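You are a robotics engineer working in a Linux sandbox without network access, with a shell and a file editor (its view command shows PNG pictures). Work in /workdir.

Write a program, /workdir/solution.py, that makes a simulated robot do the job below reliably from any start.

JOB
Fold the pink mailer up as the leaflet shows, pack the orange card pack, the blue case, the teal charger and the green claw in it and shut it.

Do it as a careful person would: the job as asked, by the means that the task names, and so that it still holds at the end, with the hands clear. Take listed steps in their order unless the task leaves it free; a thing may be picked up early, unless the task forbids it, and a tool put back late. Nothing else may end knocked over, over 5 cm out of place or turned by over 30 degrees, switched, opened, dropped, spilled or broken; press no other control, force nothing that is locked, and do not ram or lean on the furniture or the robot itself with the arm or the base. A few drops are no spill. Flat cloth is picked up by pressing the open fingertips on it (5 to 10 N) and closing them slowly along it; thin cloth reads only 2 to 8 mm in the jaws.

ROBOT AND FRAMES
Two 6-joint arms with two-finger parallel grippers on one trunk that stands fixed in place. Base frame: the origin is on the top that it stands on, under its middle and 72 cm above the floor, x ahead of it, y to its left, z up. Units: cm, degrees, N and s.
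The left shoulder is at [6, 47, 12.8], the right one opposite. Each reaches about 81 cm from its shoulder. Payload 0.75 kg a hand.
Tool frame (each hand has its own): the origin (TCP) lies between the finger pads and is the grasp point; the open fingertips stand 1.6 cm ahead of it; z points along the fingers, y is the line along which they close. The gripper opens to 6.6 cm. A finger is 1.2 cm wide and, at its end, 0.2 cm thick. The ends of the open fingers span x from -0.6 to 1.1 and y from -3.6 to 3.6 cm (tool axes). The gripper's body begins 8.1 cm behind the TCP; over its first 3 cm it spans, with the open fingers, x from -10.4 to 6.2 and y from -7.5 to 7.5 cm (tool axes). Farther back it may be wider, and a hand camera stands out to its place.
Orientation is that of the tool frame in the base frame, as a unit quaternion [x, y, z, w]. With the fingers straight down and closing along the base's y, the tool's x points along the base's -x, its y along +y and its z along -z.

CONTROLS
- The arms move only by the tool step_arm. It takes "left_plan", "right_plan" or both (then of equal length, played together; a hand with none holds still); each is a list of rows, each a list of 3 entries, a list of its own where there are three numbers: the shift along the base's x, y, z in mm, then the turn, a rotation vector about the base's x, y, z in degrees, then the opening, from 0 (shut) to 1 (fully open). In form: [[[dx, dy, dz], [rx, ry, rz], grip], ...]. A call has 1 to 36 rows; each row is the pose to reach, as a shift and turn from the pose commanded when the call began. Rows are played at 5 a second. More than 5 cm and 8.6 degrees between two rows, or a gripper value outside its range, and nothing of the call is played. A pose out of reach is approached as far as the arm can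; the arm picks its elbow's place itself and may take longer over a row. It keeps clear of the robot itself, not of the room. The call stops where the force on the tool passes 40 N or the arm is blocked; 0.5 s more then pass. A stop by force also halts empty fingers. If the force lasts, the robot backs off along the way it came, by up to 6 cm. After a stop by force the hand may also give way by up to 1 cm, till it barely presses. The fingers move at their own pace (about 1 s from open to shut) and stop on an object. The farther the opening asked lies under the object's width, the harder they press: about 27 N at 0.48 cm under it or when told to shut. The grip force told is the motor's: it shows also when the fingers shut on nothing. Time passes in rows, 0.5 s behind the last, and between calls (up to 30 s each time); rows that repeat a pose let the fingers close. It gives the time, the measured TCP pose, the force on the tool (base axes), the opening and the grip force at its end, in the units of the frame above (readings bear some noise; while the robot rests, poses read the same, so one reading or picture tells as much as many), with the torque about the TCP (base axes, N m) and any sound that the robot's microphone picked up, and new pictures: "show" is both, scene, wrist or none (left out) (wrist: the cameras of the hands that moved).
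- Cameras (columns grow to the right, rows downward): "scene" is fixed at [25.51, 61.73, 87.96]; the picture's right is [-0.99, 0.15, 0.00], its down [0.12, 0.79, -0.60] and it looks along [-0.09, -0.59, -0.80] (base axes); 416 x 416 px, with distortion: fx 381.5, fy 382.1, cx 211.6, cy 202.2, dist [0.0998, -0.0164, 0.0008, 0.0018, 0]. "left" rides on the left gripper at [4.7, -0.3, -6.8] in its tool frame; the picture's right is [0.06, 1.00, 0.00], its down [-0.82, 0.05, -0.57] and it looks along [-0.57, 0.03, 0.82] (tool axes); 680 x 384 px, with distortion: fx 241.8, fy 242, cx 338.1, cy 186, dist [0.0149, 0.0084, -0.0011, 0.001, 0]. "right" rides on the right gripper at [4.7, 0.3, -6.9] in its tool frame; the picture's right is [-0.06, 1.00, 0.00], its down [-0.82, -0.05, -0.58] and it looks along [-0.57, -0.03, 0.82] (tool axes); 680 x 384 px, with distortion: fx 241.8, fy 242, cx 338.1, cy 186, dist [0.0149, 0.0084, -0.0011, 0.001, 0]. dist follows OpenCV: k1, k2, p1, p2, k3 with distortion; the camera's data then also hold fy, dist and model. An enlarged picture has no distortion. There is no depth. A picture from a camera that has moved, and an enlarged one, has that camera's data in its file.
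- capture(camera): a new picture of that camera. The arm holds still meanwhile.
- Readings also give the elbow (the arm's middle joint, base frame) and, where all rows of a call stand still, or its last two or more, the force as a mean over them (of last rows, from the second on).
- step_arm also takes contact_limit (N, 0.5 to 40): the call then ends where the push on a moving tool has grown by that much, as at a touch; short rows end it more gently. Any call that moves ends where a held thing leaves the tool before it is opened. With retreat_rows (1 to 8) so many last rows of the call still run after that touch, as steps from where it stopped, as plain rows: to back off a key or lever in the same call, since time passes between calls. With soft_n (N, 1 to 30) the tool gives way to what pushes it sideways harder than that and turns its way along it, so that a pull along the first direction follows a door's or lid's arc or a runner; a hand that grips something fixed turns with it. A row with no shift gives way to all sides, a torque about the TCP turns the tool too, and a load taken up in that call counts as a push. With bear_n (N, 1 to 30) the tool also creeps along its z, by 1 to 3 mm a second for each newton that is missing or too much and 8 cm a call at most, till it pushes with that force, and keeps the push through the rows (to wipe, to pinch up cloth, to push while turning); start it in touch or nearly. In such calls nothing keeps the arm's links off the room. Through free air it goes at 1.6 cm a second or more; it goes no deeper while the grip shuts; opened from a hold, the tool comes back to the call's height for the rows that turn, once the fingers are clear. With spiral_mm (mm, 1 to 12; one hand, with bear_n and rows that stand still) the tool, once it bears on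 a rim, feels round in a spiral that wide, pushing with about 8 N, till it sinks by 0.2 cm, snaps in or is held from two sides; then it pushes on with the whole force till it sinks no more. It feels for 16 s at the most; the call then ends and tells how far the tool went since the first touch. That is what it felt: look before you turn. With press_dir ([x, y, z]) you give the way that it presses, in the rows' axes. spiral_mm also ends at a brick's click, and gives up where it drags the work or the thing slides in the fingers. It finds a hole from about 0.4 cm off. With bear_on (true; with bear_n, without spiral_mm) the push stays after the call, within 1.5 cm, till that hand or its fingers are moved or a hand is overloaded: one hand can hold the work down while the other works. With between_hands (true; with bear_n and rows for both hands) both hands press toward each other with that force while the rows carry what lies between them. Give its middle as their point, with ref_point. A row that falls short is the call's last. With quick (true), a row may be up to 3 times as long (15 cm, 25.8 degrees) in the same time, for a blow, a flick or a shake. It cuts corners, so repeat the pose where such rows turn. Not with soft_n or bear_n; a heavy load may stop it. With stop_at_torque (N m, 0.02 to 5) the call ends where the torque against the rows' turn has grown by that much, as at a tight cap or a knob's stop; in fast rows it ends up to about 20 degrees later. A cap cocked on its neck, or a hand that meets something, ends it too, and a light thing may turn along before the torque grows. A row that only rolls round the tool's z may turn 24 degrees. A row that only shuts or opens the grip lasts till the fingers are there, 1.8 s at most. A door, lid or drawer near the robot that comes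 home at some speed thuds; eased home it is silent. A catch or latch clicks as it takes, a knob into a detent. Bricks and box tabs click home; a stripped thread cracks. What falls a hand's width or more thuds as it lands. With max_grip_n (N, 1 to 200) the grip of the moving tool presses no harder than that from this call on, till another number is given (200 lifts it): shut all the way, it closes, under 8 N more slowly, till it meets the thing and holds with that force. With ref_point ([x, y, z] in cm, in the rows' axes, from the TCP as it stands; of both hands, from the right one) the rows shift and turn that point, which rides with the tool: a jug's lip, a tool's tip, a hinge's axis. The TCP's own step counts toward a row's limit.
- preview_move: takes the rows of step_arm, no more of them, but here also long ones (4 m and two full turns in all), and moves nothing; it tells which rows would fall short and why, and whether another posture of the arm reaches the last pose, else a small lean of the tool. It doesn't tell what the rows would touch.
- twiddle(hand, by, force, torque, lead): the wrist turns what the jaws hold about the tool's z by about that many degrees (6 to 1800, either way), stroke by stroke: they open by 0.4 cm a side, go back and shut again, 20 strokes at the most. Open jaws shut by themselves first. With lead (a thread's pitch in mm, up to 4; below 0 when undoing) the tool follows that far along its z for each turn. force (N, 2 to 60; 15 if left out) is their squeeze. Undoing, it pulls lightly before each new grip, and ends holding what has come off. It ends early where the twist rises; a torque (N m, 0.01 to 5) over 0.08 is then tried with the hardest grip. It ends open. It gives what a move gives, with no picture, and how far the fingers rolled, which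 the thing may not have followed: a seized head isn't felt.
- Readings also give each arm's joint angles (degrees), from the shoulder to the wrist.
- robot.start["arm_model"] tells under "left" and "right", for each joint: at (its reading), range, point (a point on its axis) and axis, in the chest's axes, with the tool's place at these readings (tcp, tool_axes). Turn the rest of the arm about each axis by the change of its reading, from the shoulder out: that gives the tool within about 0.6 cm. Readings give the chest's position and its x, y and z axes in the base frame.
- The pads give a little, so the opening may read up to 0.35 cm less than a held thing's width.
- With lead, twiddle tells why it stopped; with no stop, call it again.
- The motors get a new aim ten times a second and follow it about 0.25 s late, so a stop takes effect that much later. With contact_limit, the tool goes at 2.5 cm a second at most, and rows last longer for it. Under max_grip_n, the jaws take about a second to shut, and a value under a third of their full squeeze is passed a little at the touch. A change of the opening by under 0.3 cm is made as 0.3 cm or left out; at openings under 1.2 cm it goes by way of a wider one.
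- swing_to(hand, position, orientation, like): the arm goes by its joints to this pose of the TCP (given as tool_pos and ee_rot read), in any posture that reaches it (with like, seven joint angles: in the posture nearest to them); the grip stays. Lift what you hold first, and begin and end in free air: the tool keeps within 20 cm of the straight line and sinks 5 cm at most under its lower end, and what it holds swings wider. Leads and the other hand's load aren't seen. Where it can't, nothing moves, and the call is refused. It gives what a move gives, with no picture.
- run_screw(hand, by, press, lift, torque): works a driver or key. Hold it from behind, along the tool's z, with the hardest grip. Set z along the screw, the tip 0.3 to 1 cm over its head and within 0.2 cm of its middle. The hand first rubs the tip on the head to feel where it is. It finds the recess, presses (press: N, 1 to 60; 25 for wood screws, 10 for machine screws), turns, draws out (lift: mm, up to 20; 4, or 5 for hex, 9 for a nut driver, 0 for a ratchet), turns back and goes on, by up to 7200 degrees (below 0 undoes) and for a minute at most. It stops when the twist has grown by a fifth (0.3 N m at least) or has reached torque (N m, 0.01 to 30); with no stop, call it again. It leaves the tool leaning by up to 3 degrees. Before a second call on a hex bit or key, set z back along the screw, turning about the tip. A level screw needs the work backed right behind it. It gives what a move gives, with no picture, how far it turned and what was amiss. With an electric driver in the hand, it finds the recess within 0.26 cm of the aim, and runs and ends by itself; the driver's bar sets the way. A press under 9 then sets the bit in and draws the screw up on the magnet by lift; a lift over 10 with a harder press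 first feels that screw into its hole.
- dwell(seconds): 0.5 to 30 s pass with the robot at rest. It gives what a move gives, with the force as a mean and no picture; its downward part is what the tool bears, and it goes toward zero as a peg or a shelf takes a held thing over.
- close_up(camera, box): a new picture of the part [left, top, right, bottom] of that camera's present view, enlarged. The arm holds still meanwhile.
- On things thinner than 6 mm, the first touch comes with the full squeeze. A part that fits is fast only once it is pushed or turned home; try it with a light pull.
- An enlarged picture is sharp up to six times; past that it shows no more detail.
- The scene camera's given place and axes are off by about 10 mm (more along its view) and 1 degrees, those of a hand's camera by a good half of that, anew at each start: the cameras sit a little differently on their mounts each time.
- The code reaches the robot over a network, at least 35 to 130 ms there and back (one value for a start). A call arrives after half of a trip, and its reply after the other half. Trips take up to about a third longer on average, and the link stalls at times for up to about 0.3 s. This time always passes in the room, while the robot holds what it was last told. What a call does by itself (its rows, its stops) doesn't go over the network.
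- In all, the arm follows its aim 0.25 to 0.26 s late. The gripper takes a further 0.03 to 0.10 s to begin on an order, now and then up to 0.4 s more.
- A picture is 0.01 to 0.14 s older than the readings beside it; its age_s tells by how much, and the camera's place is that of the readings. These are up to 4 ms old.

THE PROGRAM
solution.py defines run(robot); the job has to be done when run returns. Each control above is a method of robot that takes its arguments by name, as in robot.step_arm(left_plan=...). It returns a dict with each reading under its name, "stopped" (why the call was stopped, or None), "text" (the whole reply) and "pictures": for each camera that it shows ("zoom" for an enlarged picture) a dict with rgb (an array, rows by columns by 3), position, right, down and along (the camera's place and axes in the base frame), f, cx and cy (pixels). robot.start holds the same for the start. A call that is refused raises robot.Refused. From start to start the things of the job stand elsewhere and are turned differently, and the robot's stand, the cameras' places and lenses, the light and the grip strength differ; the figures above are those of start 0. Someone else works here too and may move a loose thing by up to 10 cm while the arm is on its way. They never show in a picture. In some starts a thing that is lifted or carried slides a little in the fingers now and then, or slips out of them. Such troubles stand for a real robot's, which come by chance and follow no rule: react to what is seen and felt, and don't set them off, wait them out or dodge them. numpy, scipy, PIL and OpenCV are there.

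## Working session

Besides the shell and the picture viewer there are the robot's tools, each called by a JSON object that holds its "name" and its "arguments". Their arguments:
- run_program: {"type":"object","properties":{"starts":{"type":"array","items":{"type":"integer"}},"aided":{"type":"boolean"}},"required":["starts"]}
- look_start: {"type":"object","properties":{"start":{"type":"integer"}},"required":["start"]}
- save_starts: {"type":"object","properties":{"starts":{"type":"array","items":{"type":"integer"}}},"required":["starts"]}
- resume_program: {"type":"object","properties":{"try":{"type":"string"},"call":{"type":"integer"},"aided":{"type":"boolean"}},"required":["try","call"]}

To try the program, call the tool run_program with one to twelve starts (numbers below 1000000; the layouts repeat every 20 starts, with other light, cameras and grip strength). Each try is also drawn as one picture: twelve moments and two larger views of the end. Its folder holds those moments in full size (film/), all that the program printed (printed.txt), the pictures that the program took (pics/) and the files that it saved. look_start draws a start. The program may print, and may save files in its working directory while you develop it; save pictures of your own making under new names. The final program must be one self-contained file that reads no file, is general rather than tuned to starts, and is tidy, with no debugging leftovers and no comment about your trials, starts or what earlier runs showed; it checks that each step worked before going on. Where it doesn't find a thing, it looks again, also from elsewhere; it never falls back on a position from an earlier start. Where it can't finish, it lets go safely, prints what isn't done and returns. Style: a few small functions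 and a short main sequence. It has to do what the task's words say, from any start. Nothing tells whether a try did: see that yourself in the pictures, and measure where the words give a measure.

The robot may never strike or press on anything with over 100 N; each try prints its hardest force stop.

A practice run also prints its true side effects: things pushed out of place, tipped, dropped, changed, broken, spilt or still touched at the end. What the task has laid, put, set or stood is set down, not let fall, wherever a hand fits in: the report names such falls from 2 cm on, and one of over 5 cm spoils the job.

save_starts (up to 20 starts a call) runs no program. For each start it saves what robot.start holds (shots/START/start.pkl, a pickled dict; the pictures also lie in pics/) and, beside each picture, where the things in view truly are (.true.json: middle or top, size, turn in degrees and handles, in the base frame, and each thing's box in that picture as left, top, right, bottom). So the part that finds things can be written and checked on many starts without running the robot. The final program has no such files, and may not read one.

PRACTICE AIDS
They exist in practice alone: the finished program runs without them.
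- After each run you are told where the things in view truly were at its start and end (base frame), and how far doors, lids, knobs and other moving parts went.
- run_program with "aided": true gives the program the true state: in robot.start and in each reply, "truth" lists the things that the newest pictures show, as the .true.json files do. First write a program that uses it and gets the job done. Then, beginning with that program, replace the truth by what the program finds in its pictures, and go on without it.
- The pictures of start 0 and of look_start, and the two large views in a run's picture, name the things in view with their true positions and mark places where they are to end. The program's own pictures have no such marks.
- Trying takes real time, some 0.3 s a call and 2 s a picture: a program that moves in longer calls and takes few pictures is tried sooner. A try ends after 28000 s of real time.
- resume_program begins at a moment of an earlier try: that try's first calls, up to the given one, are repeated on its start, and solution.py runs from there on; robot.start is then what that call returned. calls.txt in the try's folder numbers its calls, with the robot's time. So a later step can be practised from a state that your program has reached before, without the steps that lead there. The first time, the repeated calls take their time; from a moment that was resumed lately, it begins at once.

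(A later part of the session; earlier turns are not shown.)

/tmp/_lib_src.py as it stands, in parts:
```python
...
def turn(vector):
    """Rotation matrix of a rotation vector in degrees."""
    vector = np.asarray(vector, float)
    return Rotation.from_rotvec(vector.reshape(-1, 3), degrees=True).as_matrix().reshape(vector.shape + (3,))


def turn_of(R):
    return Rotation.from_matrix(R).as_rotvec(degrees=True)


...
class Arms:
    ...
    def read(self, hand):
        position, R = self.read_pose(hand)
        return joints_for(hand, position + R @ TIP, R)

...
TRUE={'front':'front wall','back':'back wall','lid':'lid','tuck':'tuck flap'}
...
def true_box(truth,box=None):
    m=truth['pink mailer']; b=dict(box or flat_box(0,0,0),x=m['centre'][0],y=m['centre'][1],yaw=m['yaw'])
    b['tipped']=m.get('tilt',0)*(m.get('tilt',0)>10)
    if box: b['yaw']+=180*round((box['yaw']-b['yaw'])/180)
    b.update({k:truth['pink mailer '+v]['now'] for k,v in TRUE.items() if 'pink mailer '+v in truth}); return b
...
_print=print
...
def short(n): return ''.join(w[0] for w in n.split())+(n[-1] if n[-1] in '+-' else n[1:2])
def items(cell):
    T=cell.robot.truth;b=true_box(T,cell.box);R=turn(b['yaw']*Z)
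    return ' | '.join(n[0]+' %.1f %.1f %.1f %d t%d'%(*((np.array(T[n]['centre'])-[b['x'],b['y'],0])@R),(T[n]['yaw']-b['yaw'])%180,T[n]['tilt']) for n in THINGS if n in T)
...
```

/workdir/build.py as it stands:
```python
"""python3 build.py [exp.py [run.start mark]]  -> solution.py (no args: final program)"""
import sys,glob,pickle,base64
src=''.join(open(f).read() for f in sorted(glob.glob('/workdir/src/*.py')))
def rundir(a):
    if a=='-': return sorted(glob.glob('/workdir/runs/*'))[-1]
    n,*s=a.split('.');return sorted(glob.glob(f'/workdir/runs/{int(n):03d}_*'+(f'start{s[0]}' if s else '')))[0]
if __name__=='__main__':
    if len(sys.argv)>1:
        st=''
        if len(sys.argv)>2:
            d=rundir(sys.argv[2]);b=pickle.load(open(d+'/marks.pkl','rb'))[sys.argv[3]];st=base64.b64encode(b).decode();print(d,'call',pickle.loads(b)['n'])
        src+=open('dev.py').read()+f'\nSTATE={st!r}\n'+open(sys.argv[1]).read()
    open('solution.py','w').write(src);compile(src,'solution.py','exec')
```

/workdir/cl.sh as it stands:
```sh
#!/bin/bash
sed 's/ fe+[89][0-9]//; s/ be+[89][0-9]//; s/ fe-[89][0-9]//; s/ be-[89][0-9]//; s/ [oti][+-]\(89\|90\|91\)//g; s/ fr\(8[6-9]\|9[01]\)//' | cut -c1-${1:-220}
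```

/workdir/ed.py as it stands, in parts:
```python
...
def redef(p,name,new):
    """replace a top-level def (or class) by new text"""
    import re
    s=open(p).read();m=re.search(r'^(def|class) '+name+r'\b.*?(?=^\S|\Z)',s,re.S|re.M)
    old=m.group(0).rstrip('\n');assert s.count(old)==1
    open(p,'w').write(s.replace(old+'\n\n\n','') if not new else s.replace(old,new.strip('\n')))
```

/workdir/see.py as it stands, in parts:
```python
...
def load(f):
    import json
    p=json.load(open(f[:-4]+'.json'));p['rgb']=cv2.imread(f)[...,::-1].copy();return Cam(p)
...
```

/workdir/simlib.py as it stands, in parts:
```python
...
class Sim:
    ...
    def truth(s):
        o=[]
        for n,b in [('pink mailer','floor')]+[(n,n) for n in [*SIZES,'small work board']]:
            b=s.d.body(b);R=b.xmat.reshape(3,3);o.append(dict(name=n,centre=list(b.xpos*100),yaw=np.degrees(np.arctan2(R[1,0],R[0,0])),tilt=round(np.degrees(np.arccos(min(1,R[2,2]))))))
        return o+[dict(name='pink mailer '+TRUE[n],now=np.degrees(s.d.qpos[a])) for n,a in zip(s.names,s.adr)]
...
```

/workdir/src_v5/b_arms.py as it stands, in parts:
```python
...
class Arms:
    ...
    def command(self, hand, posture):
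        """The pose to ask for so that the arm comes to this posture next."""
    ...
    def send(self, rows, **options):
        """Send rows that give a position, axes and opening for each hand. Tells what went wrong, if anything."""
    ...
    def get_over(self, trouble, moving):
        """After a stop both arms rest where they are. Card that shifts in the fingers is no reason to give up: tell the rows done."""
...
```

```bash
cd /workdir && python3 sh.py 46.85 lrt2a 386 399 | ./cl.sh; python3 sh.py 46.89 lrt2a 386 393 | ./cl.sh;  python3 sh.py 46.94 lrt2a 329 335 | ./cl.sh; python3 sh.py 46.96 lrt2a 363 369 | ./cl.sh; grep -E "^(390|379|364) " runs/046_start85/notes.txt;  grep -E "^(385|374) " runs/046_start89/notes.txt; grep -E "^(327) " runs/046_start94/notes.txt
```

```text
386   |l 55.48 -29.75 23.37 e 0.29 0.19 -0.08 F -1 -4 0 g6.6|r -8.48 10.98 22.73 e -0.13 -0.04 0.01 F 3 -6 3 g6.6 ba40 M22.9 -15.1 470
387   |l 12.27 1.00 22.87 e -0.04 0.02 0.15 F 15 -2 -7 g6.6|r -8.52 11.10 22.68 e -0.17 0.07 -0.05 F 2 -5 2 g6.6 o+18 M22.9 -15.1 470
391   |l 55.17 -29.89 23.36 e -0.02 0.05 -0.09 F -4 -9 4 g6.6|r -8.54 11.15 22.66 e -0.19 0.12 -0.07 F 3 -4 1 g6.6 ba40 M22.9 -15.1 470
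392   |l 55.24 -29.80 23.25 e 0.05 0.15 -0.20 F -4 -9 3 g6.6|r -10.46 7.12 9.66 e -0.01 -0.04 -0.11 F 1 0 6 g4.0 ba40 M22.9 -15.1 470
393 laso r  |l 54.75 -30.78 23.20 e 0.13 0.21 -0.25 F -4 -6 2 g6.6|r -10.45 2.75 3.05 e -0.05 0.05 -0.24 F -3 12 10 g0.2 ba91 M22.8 -15.1 471
395   |l 27.87 -1.96 0.96 e 0.06 -0.24 0.11 F 1 -1 4 g0.0|r -10.48 2.77 3.06 e -0.02 -0.06 -0.23 F -2 9 9 g0.2 ba92 M22.9 -15.0 471
396 laso l  |l 9.58 -0.34 5.26 e -1.40 0.33 3.13 F 12 2 5 g4.1|r -10.31 2.82 3.06 e -0.14 -0.14 -0.23 F -4 7 13 g0.2 t+67 i+46 M23.5 -15.2 469
397 laso l stopped in row 11 (left hand): the held thing left the tool; the comma |l 10.57 -0.68 2.76 e -0.40 -0.00 0.63 F -4 0 1 g1.5|r -10.33 2.80 3.06 e -0.17 -0.16 -0.23 F 0 -2 3 g0.2 t+66 i+110 M23.5 -15.2 469
398 laso l  |l 10.56 -0.67 2.76 e -0.41 0.00 0.63 F -4 0 -0 g1.2|r -10.30 2.80 3.07 e -0.13 -0.16 -0.22 F -1 -0 16 g0.2 t+65 i+111 M23.5 -15.2 469
399 laso l  |l 10.60 -0.56 3.00 e -0.23 0.08 0.24 F -7 -1 -6 g0.8|r -10.35 2.83 3.07 e -0.09 -0.16 -0.22 F -2 2 17 g0.2 t+65 i+115 M23.5 -15.1 469 tilt1
386   |l 52.93 -33.21 23.54 e -0.14 0.08 0.09 F -5 -8 5 g6.6|r -6.50 13.59 22.60 e 0.03 0.16 -0.14 F 5 -5 1 g6.6 ba40 M25.5 -15.3 476
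387   |l 53.07 -33.20 23.48 e -0.01 0.10 0.03 F -4 -7 2 g6.6|r -9.94 8.25 9.81 e 0.11 -0.09 0.03 F 1 -0 6 g4.0 ba40 M25.5 -15.3 476
388 laso r  |l 53.20 -33.36 23.44 e 0.04 0.21 -0.01 F -2 -6 2 g6.6|r -9.97 3.66 3.02 e -0.01 0.06 -0.27 F -4 15 10 g0.2 ba91 M25.3 -15.5 476
390   |l 28.19 -0.46 0.81 e -0.12 -0.02 0.01 F -2 -1 3 g0.0|r -10.01 3.62 2.99 e -0.00 -0.10 -0.30 F -2 10 8 g0.2 ba91 M25.4 -15.4 476
391 laso l  |l 10.25 0.84 5.31 e -1.26 0.33 3.17 F 13 1 5 g4.2|r -9.77 3.72 2.98 e -0.11 -0.22 -0.31 F -3 7 9 g0.2 t+69 i+41 M26.1 -15.6 474
392 laso l  |l 11.06 0.47 2.58 e -0.32 0.01 0.45 F -23 1 -1 g1.1|r -9.83 3.65 2.99 e -0.04 -0.23 -0.30 F -1 4 8 g0.2 t+69 i+111 M26.0 -15.5 474
393 laso l  |l 10.89 0.61 3.03 e -0.23 0.16 0.45 F -2 0 -8 g0.8|r -9.97 3.66 2.99 e 0.04 -0.21 -0.30 F -2 4 9 g0.2 t+68 i+112 M25.9 -15.3 474 tilt1
329   |l 52.36 -30.61 23.39 e -0.10 -0.13 -0.06 F -4 -8 4 g6.6|r -10.78 8.60 9.52 e -0.09 -0.09 -0.20 F 1 1 5 g4.0 ba36 M24.6 -13.2 113
330 laso r  |l 52.65 -30.52 23.35 e -0.03 -0.05 -0.10 F -2 -5 1 g6.6|r -10.69 3.70 3.16 e -0.09 -0.04 -0.13 F -4 11 12 g0.2 ba89 M24.7 -13.4 113
332   |l 27.72 -1.43 0.83 e 0.12 -0.03 0.03 F -1 -2 5 g0.0|r -10.68 3.59 3.10 e -0.08 -0.16 -0.19 F -2 8 10 g0.2 ba90 M24.7 -13.4 113
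333 laso l  |l 9.42 0.04 5.00 e -1.16 0.30 2.87 F 10 3 4 g4.1|r -10.68 3.47 3.07 e -0.19 -0.24 -0.22 F -3 5 10 g0.2 o+88 t+99 i+14 M25.1 -13.5 111
334 laso l  |l 9.88 -0.22 3.28 e -0.48 0.25 1.14 F -19 -1 2 g1.5|r -10.75 3.61 3.06 e -0.11 -0.26 -0.23 F -3 5 9 g0.2 t+77 i+93 M25.0 -13.3 112
335 laso l  |l 10.08 -0.32 4.03 e -0.24 0.14 0.75 F 5 2 -6 g0.8|r -10.74 3.60 3.08 e -0.09 -0.28 -0.21 F -3 3 10 g0.2 t+69 i+111 o-2 M25.0 -13.3 112 tilt2
363   |l 54.73 -30.61 23.32 e 0.24 -0.10 -0.13 F -4 -8 4 g6.6|r -10.69 8.32 9.74 e 0.02 -0.16 0.08 F 1 -0 6 g4.0 ba35 li-9 M23.2 -14.8 111
364 laso r  |l 54.36 -31.53 23.28 e 0.32 -0.03 -0.17 F -3 -6 2 g6.6|r -10.62 3.46 3.07 e -0.04 0.06 -0.22 F -4 13 8 g0.2 ba90 li-9 M23.2 -14.9 112
366   |l 27.57 -1.49 0.79 e -0.01 0.00 -0.01 F -2 -1 4 g0.0|r -10.65 3.44 3.06 e -0.00 -0.08 -0.23 F -3 8 9 g0.2 ba90 M23.3 -14.8 112
367 laso l  |l 9.61 0.38 5.01 e -1.15 0.35 2.88 F 12 3 4 g4.2|r -10.48 3.37 3.00 e -0.08 -0.19 -0.29 F -3 5 10 g0.2 t+98 i+13 M24.0 -15.0 109
368 laso l  |l 10.02 -0.18 3.29 e -0.58 0.13 1.15 F -23 -2 3 g1.7|r -10.53 3.39 2.99 e -0.04 -0.20 -0.30 F -2 3 8 g0.2 t+83 i+84 M23.8 -14.9 110
369 laso l  |l 10.25 -0.20 3.84 e -0.22 0.07 0.55 F -7 -0 -5 g0.8|r -10.59 3.40 2.97 e -0.01 -0.22 -0.32 F -3 4 9 g0.2 t+71 i+109 M23.8 -14.8 110 tilt1
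364   look 21 -21 450 e 0.4 0.2 -0
364   plan 0.29 l p [3] h [0]
379   look 21 -21 450 e 0.4 0.3 0 o+19(?)
379   slide 23 -15 470
379   way 9 2.5 r
390   look 23 -15 470 e 0.4 0.3 0
390   plan 1.52 l p [5] h [4]
374   look 29 -13 486 e -0.8 0.2 1 o+18(?)
374   slide 25 -15 476
374   way 9 3.4 r
385   look 25 -15 476 e -0.8 0.1 -0
385   plan 1.75 l p [5] h [4]
327   look 24 -14 112 e -0.1 -0.5 -1
327   plan 1.47 l p [5] h [4]
```

```bash
cd /workdir && cat > an15.py <<'E'
"""first rolls: walls"""
exec(open('/workdir/lib.py').read())
for r in sys.argv[1:]:
  for d in sorted(glob.glob(f'runs/0{r}_start*')):
    L=pickle.load(open(d+'/log.pkl','rb'));truth={};when={};done=0
    for i,e in enumerate(L):
        for t in e.get('truth',[]): truth[t['name']]=t;when[t['name']]=e['n']
        if e['tag'].startswith('laso') and 'left_tool_pos' in e:
            b=true_box(truth,e['box'])
            for s in '+-':
                if b['top'+s]+b['inner'+s]>60 and not done:
                    done=1;later={}
                    for f in L[i:i+25][::-1]:
                        for t in f.get('truth',[]): later[t['name']]=(t.get('now'),f['n']-e['n'])
                    _print(d[-2:],s,e['n'],'%.0f/%.0f'%(b['top'+s],b['inner'+s]),*['%s %.1f@%d>%s'%(short(k),b[k],when.get('pink mailer '+TRUE[k],0)-e['n'],later.get('pink mailer '+TRUE[k])) for k in('front','back','front ear'+s,'back ear'+s)])
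E
python3 an15.py 46 44 43; cat simrun.py; wc -l simlib.py
```

```text
81 - 349 100/14 fr 90.4@-1>(90.3, 8) ba 89.4@-1>(90.0, 8) fe- 90.0@0>(90.0, 0) be- 90.0@0>(90.0, 0)
82 - 351 97/13 fr 85.1@-1>(88.0, 10) ba 90.4@-1>(90.9, 10) fe- 89.6@0>(89.6, 0) be- 89.6@0>(89.6, 0)
83 - 344 99/12 fr 87.6@-1>(87.9, 9) ba 90.1@-1>(90.8, 9) fe- 89.8@0>(89.8, 0) be- 89.7@0>(89.7, 0)
84 - 365 100/14 fr 88.5@-1>(88.0, 9) ba 90.8@-1>(90.9, 10) fe- 89.9@0>(89.9, 0) be- 89.9@0>(89.9, 0)
85 + 396 67/46 fr 90.2@-1>None ba 91.7@-1>None fe+ 91.6@0>(91.6, 0) be+ 90.0@0>(90.0, 0)
89 + 391 69/41 fr 87.4@-1>None ba 91.4@-1>None fe+ 91.2@0>(91.2, 0) be+ 89.7@0>(89.7, 0)
94 + 333 99/14 fr 89.2@-1>(89.5, 8) ba 89.9@-1>(90.4, 8) fe+ 92.1@0>(92.1, 0) be+ 89.5@0>(89.5, 0)
96 + 367 98/13 fr 88.3@-1>(87.9, 8) ba 89.9@-1>(90.7, 8) fe+ 91.7@0>(91.7, 0) be+ 89.6@0>(89.6, 0)
98 - 360 98/14 fr 88.9@-1>(88.0, 10) ba 90.2@-1>(90.7, 11) fe- 93.9@0>(93.9, 0) be- 91.8@0>(91.8, 0)
99 - 457 98/9 fr 90.1@-1>(89.6, 10) ba 89.3@-1>(89.7, 10) fe- 89.5@0>(89.5, 0) be- 89.5@0>(89.5, 0)
60 - 403 72/41 fr 88.8@-1>(88.7, 10) ba 89.5@-1>(90.4, 10) fe- 89.5@0>(89.5, 0) be- 89.5@0>(89.5, 0)
61 - 335 14/99 fr 89.4@-1>(89.4, 22) ba 91.1@-1>(44.5, 23) fe- 90.0@0>(90.0, 0) be- 90.1@0>(90.1, 0)
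62 - 347 23/91 fr 88.1@-1>None ba 90.9@-1>None fe- 89.6@0>(89.6, 0) be- 89.6@0>(89.6, 0)
63 - 338 13/104 fr 87.8@-1>(87.7, 24) ba 91.3@-1>(91.1, 24) fe- 89.9@0>(89.9, 0) be- 89.6@0>(89.6, 0)
68 - 333 68/48 fr 88.7@-1>(88.0, 9) ba 90.9@-1>(90.8, 9) fe- 90.8@0>(90.8, 0) be- 90.0@0>(90.0, 0)
69 + 415 96/18 fr 87.3@-1>(88.0, 9) ba 89.4@-1>(90.3, 9) fe+ 90.1@0>(90.1, 0) be+ 89.6@0>(89.6, 0)
71 - 396 65/42 fr 87.9@-1>(88.0, 8) ba 89.5@-1>(90.8, 8) fe- 89.4@0>(89.4, 0) be- 90.0@0>(90.0, 0)
78 - 344 79/34 fr 87.7@-1>(87.5, 5) ba 91.2@-1>(45.1, 8) fe- 89.4@0>(89.4, 0) be- 89.5@0>(89.5, 0)
40 + 379 98/14 fr 88.6@-1>(88.7, 4) ba 90.5@-1>(90.9, 3) fe+ 89.3@0>(89.3, 0) be+ 88.3@0>(88.3, 0)
41 - 383 94/14 fr 88.3@-1>(88.0, 9) ba 88.2@-1>(88.4, 9) fe- 89.4@0>(89.4, 0) be- 90.7@0>(90.7, 0)
42 - 346 80/30 fr 87.4@-1>(87.9, 10) ba 90.3@-1>(90.9, 15) fe- 89.1@0>(89.1, 0) be- 89.4@0>(89.4, 0)
43 - 372 88/26 fr 87.1@-1>(87.9, 17) ba 89.9@-1>(90.8, 22) fe- 89.1@0>(89.1, 0) be- 90.2@0>(90.2, 0)
46 - 390 95/16 fr 87.6@-1>(88.0, 9) ba 88.3@-1>(90.5, 10) fe- 91.8@0>(91.8, 0) be- 89.4@0>(89.4, 0)
52 - 336 95/11 fr 87.5@-1>(88.0, 8) ba 90.6@-1>(90.9, 8) fe- 89.9@0>(89.9, 0) be- 89.5@0>(89.5, 0)
53 - 353 91/9 fr 88.6@-1>(89.4, 9) ba 88.5@-1>(88.4, 9) fe- 89.5@0>(89.5, 0) be- 89.8@0>(89.8, 0)
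59 - 456 90/17 fr 92.0@-1>(90.7, 9) ba 89.7@-1>(88.9, 10) fe- 89.3@0>(89.3, 0) be- 90.0@0>(90.0, 0)
"""python3 simrun.py start ["python statements"]"""
exec(open('/workdir/lib.py').read());exec(open('/workdir/simlib.py').read());exec(open('/workdir/blind.py').read())
STATE='';SIM=True
def stage(place,n,**more):
    b=flat_box(*place)
    for d in [dict(front=88),{'back ear+':88,'back ear-':88},dict(back=37),{'front ear+':88,'front ear-':88},{'outer+':90,'top+':90,'inner+':90,'back':88},{'outer-':90,'top-':90,'inner-':90},dict(packed=True),{'wing+':90,'wing-':90},dict(tuck=60)][:n]: b.update(d)
    return b|{k.replace('P','+').replace('M','-').replace('_',' '):v for k,v in more.items()}
exec(' '.join(sys.argv[2:]))
sim=Sim(int(sys.argv[1]),globals().get('BOX'));os.chdir('/workdir/sim');t=time.time()
if globals().get('REC'): sim.record(*REC)
run(sim);_print(*SPY.notes,'sim %.0f s in %.0f s'%(sim.d.time,time.time()-t),sep='\n')
if sim.film: tile([sim.film[int(i)] for i in np.unique(np.linspace(0,len(sim.film)-1,globals().get('FRAMES',15)).round())],5)
113 simlib.py
```

```bash
cd /workdir && cat > e1.py <<'E'
EVERY={'fr':1};UNTIL='ear'
_st=see_to
def see_to(cell,step,is_done,act): _st(cell,step,is_done,act,tries=1)
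E
python3 build.py e1.py 46.86 77
```

```text
/workdir/runs/046_start86 call 77
```

{"name": "resume_program", "arguments": {"try": "046_start86", "call": 77, "aided": true}}

```text
start 86: the program ran to its end; ended at 207 s after 33 calls; force stops 1, the hardest at 40 N; side effects: none; picture: runs/047_start86/film.png
truly, at the start (base frame, cm): pink mailer middle [20.0, -19.4, 0.2], turned 7.0 degrees; orange card pack middle [35.4, 17.7, 1.6], turned 49.0 degrees; pink mailer inside top [20.0, -19.0, 0.3], turned 7.0 degrees; blue case middle [41.7, 11.8, 1.6], turned 39.0 degrees; teal charger middle [52.0, 1.3, 1.7], turned 125.0 degrees; green claw middle [46.3, 6.0, 2.4], turned 53.0 degrees; small work board middle [43.5, 9.5, 0.3], turned 45.0 degrees; pink mailer right lid wing middle [29.6, 1.6, 0.2], turned to 0.0 degrees (shut 90.0, open 0.0); pink mailer right outer wall middle [33.9, -17.7, 0.2], turned to 0.0 degrees (shut 90.0, open 0.0); pink mailer right wall top middle [37.4, -17.2, 0.2], turned to 0.0 degrees (shut 90.0, open 0.0); pink mailer tuck flap middle [16.5, 9.2, 0.2], turned to -0.0 degrees (shut 90.0, open 0.0); pink mailer right back ear middle [32.2, -8.1, 0.2], turned to 0.0 degrees (shut 90.0, open 0.0); pink mailer right front ear middle [34.6, -27.3, 0.2], turned to -0.0 degrees (shut 90.0, open 0.0); pink mailer right inner wall middle [40.8, -16.8, 0.2], turned to 0.0 degrees (shut 90.0, open 0.0); pink mailer lid middle [17.7, -0.1, 0.2], turned to 0.0 degrees (shut 90.0, open 0.0); pink mailer back wall middle [18.8, -9.6, 0.2], turned to -0.0 degrees (shut 90.0, open 0.0)
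truly, at the end (base frame, cm): pink mailer middle [19.4, -17.3, 0.2], turned 24.0 degrees; orange card pack middle [35.4, 17.7, 1.6], turned 49.0 degrees; pink mailer inside top [19.3, -16.9, 0.3], turned 24.0 degrees; blue case middle [41.7, 11.8, 1.6], turned 39.0 degrees; teal charger middle [52.0, 1.3, 1.7], turned 125.0 degrees; green claw middle [46.3, 6.0, 2.4], turned 53.0 degrees; pink mailer front wall middle [23.4, -26.2, 0.2], turned to 0.1 degrees (shut 90.0, open 0.0); pink mailer left front ear middle [11.1, -31.6, 0.2], turned to 0.1 degrees (shut 90.0, open 0.0); pink mailer right front ear middle [35.7, -20.5, 0.2], turned to 0.0 degrees (shut 90.0, open 0.0); pink mailer left outer wall middle [6.7, -23.0, 0.2], turned to 0.0 degrees (shut 90.0, open 0.0); pink mailer right outer wall middle [32.2, -11.5, 0.2], turned to 0.0 degrees (shut 90.0, open 0.0); pink mailer left wall top middle [3.5, -24.5, 0.2], turned to -0.3 degrees (shut 90.0, open 0.0); pink mailer right wall top middle [35.4, -10.1, 0.2], turned to -0.0 degrees (shut 90.0, open 0.0)
truly, parts that move: pink mailer right lid wing turns from 90 (shut) to 0 (open) degrees: 0 at the start, 0 to 0.6 on the way, 0.6 at the end; pink mailer right outer wall turns from 90 (shut) to 0 (open) degrees: 0 at the start, 0 to 0 on the way, 0 at the end; pink mailer right wall top turns from 90 (shut) to 0 (open) degrees: 0 at the start, 0 to 0 on the way, -0 at the end; pink mailer tuck flap turns from 90 (shut) to 0 (open) degrees: -0 at the start, -0 to 0.4 on the way, 0.4 at the end; pink mailer right back ear turns from 90 (shut) to 0 (open) degrees: 0 at the start, 0 to 0.3 on the way, 0.3 at the end; pink mailer right front ear turns from 90 (shut) to 0 (open) degrees: -0 at the start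, -0 to 0.1 on the way, 0 at the end; pink mailer right inner wall turns from 90 (shut) to 0 (open) degrees: 0 at the start, 0 to 0 on the way, -0 at the end; pink mailer lid turns from 90 (shut) to 0 (open) degrees: 0 at the start, 0 to 0 on the way, -0 at the end
Stopped: folding the front did not work. Not done: fold the mailer, pack the orange card pack, pack the blue case, pack the teal charger, pack the green claw, shut the mailer.
```

```bash
cd /workdir && python3 sh.py 47.86 rt2 78 102 | ./cl.sh; cat runs/047_start86/notes.txt;  grep -E "^(77|95|112|148|165) " runs/046_start86/notes.txt; grep -E "^(96|113|141) " runs/046_start98/notes.txt
```

```text
80 fr l  |r -0.42 -32.37 23.58 e 0.01 -0.05 0.13 F -4 2 -2 g6.6  M19.4 -17.3 24
81 fr l  |r -0.41 -32.39 23.59 e 0.01 -0.06 0.14 F -4 2 -3 g6.6  M19.4 -17.3 24
82 fr l  |r -0.41 -32.39 23.59 e 0.01 -0.06 0.14 F -3 1 -2 g6.6  M19.4 -17.3 24
83 fr l  |r -0.40 -32.39 23.60 e 0.02 -0.07 0.15 F -4 2 -2 g6.6  M19.4 -17.3 24
86 fr r  |r 2.93 -11.62 3.03 e 0.04 0.09 -0.12 F 3 -2 5 g6.6  M19.4 -17.3 24
87 fr r  |r 2.87 -11.65 2.70 e -0.01 -0.14 0.12 F -1 -7 20 g6.5  M19.4 -17.3 24
88 fr r  |r 2.95 -11.62 2.69 e 0.07 -0.77 0.11 F -1 -24 25 g6.5  M19.4 -17.3 24
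89 fr r stopped in row 1 (right hand): the force on the tool passed its limit  |r 2.91 -10.99 2.76 e 0.03 -0.13 0.17 F -1 4 -0 g6.5  M19.4 -17.3 24
90 fr r  |r 2.91 -11.01 2.75 e -0.00 -0.02 -0.01 F -2 4 1 g6.5  M19.4 -17.3 24
91 fr r  |r 2.91 -11.02 2.74 e -0.00 -0.03 -0.01 F -1 4 1 g6.5  M19.4 -17.3 24
92 fr r  |r 2.85 -15.09 8.54 e -0.03 -0.31 -0.10 F -2 2 -8 g6.6  M19.4 -17.3 24
93 fr r  |r 2.87 -15.12 8.59 e -0.01 -0.34 -0.05 F -1 2 -8 g6.6  M19.4 -17.3 24
94 fr r  |r 2.88 -15.13 8.59 e -0.00 -0.34 -0.05 F -0 1 -8 g6.6  M19.4 -17.3 24
95 fr r  |r 2.90 -15.14 8.61 e 0.01 -0.35 -0.03 F -0 1 -7 g6.6  M19.4 -17.3 24
96 fr r  |r 2.97 -15.17 8.70 e 0.08 -0.38 0.06 F 1 1 -7 g6.6  M19.4 -17.3 24
97 fr r  |r 2.97 -15.17 8.71 e 0.09 -0.39 0.07 F 1 0 -6 g6.6  M19.4 -17.3 24
98 fr r  |r 2.94 -15.21 8.69 e 0.06 -0.43 0.05 F 1 1 -7 g6.6  M19.4 -17.3 24
99 fr r  |r 2.52 -15.10 8.85 e -0.36 -0.32 0.21 F -3 1 -8 g6.6  M19.4 -17.3 24
77 == folding the front t155
77   plan 0.36 r p [0] h [173]
89 !! folding the front: stopped in row 1 (right hand): the force on the tool passed its limit at 40 N (the readings are from after the stop); the commanded pose is now the measured one
104   look 20 -17 24 e 0.4 0.0 0
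104 !! Stopped: folding the front did not work. Not done: fold the mailer, pack the orange card pack, pack the blue case, pack the teal charger, pack the green claw, shut the mailer.
77   look 20 -17 24 e 0.4 -0.1 0
77   plan 0.36 r p [0] h [173]
95   look 20 -17 24 e 0.4 -0.0 -0 fr5(6)
95   plan 0.82 r p [1] h [173]
112   look 20 -17 24 e 0.4 -0.0 -0
112   plan 1.11 r p [3] h [173]
148   look 20 -19 45 e 0.4 -0.1 0
148   plan 1.06 r p [0] h [170]
165   look 20 -18 45 e 0.4 -0.0 0
165   plan 1.50 r p [4] h [201]
96   look 24 -20 19 e -0.4 -0.1 -1 fr88(88) fe+-18(?) fe--18(-18)
96 == folding the back ear- t182
96   plan 0.26 r p [3] h [171]
113   look 24 -20 20 e -0.4 -0.2 -0
113   plan 0.63 r p [3] h [62]
141   look 14 -24 -1 e -0.4 -0.1 -0
141   plan 0.19 r p [0] h [173]
```

```bash
cd /workdir && python3 - <<'E'
from ed import *
redef('src/b_arms.py','play','''    def spaced(self, rows):
        """The rows, with more between those that lie too far apart."""
        for last, now in zip([self.sent, *rows], rows):
            steps = {hand: (now[hand][0] - last[hand][0], turn_of(now[hand][1] @ last[hand][1].T)) for hand in now}
            count = 1 + int(max(max(np.linalg.norm(s) / 4.9, np.linalg.norm(t) / 8.5) for s, t in steps.values()))
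            for share in np.arange(1, count + 1) / count:
                yield {hand: (last[hand][0] + s * share, turn(t * share) @ last[hand][1], now[hand][2]) for hand, (s, t) in steps.items()}

    def play(self, tracks, **options):
        """Go through equally long lists of postures, five a second."""
        self.last_moved = list(tracks)[0]
        rows = [{hand: (*self.command(hand, posture), posture.gap) for hand, posture in zip(tracks, postures)} for postures in zip(*tracks.values())]
        while rows := list(self.spaced(rows)):
            trouble = self.send(rows[:36], **options)
            rows = rows[self.get_over(trouble, tracks) if trouble else 36:]
''') if 0 else None
E
cat ed.py
```

```text
def sub(p,*pairs):
    s=open(p).read()
    for a,b in pairs:
        assert s.count(a)==1,(p,a,s.count(a));s=s.replace(a,b)
    open(p,'w').write(s)
def redef(p,name,new):
    """replace a top-level def (or class) by new text"""
    import re
    s=open(p).read();m=re.search(r'^(def|class) '+name+r'\b.*?(?=^\S|\Z)',s,re.S|re.M)
    old=m.group(0).rstrip('\n');assert s.count(old)==1
    open(p,'w').write(s.replace(old+'\n\n\n','') if not new else s.replace(old,new.strip('\n')))
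```

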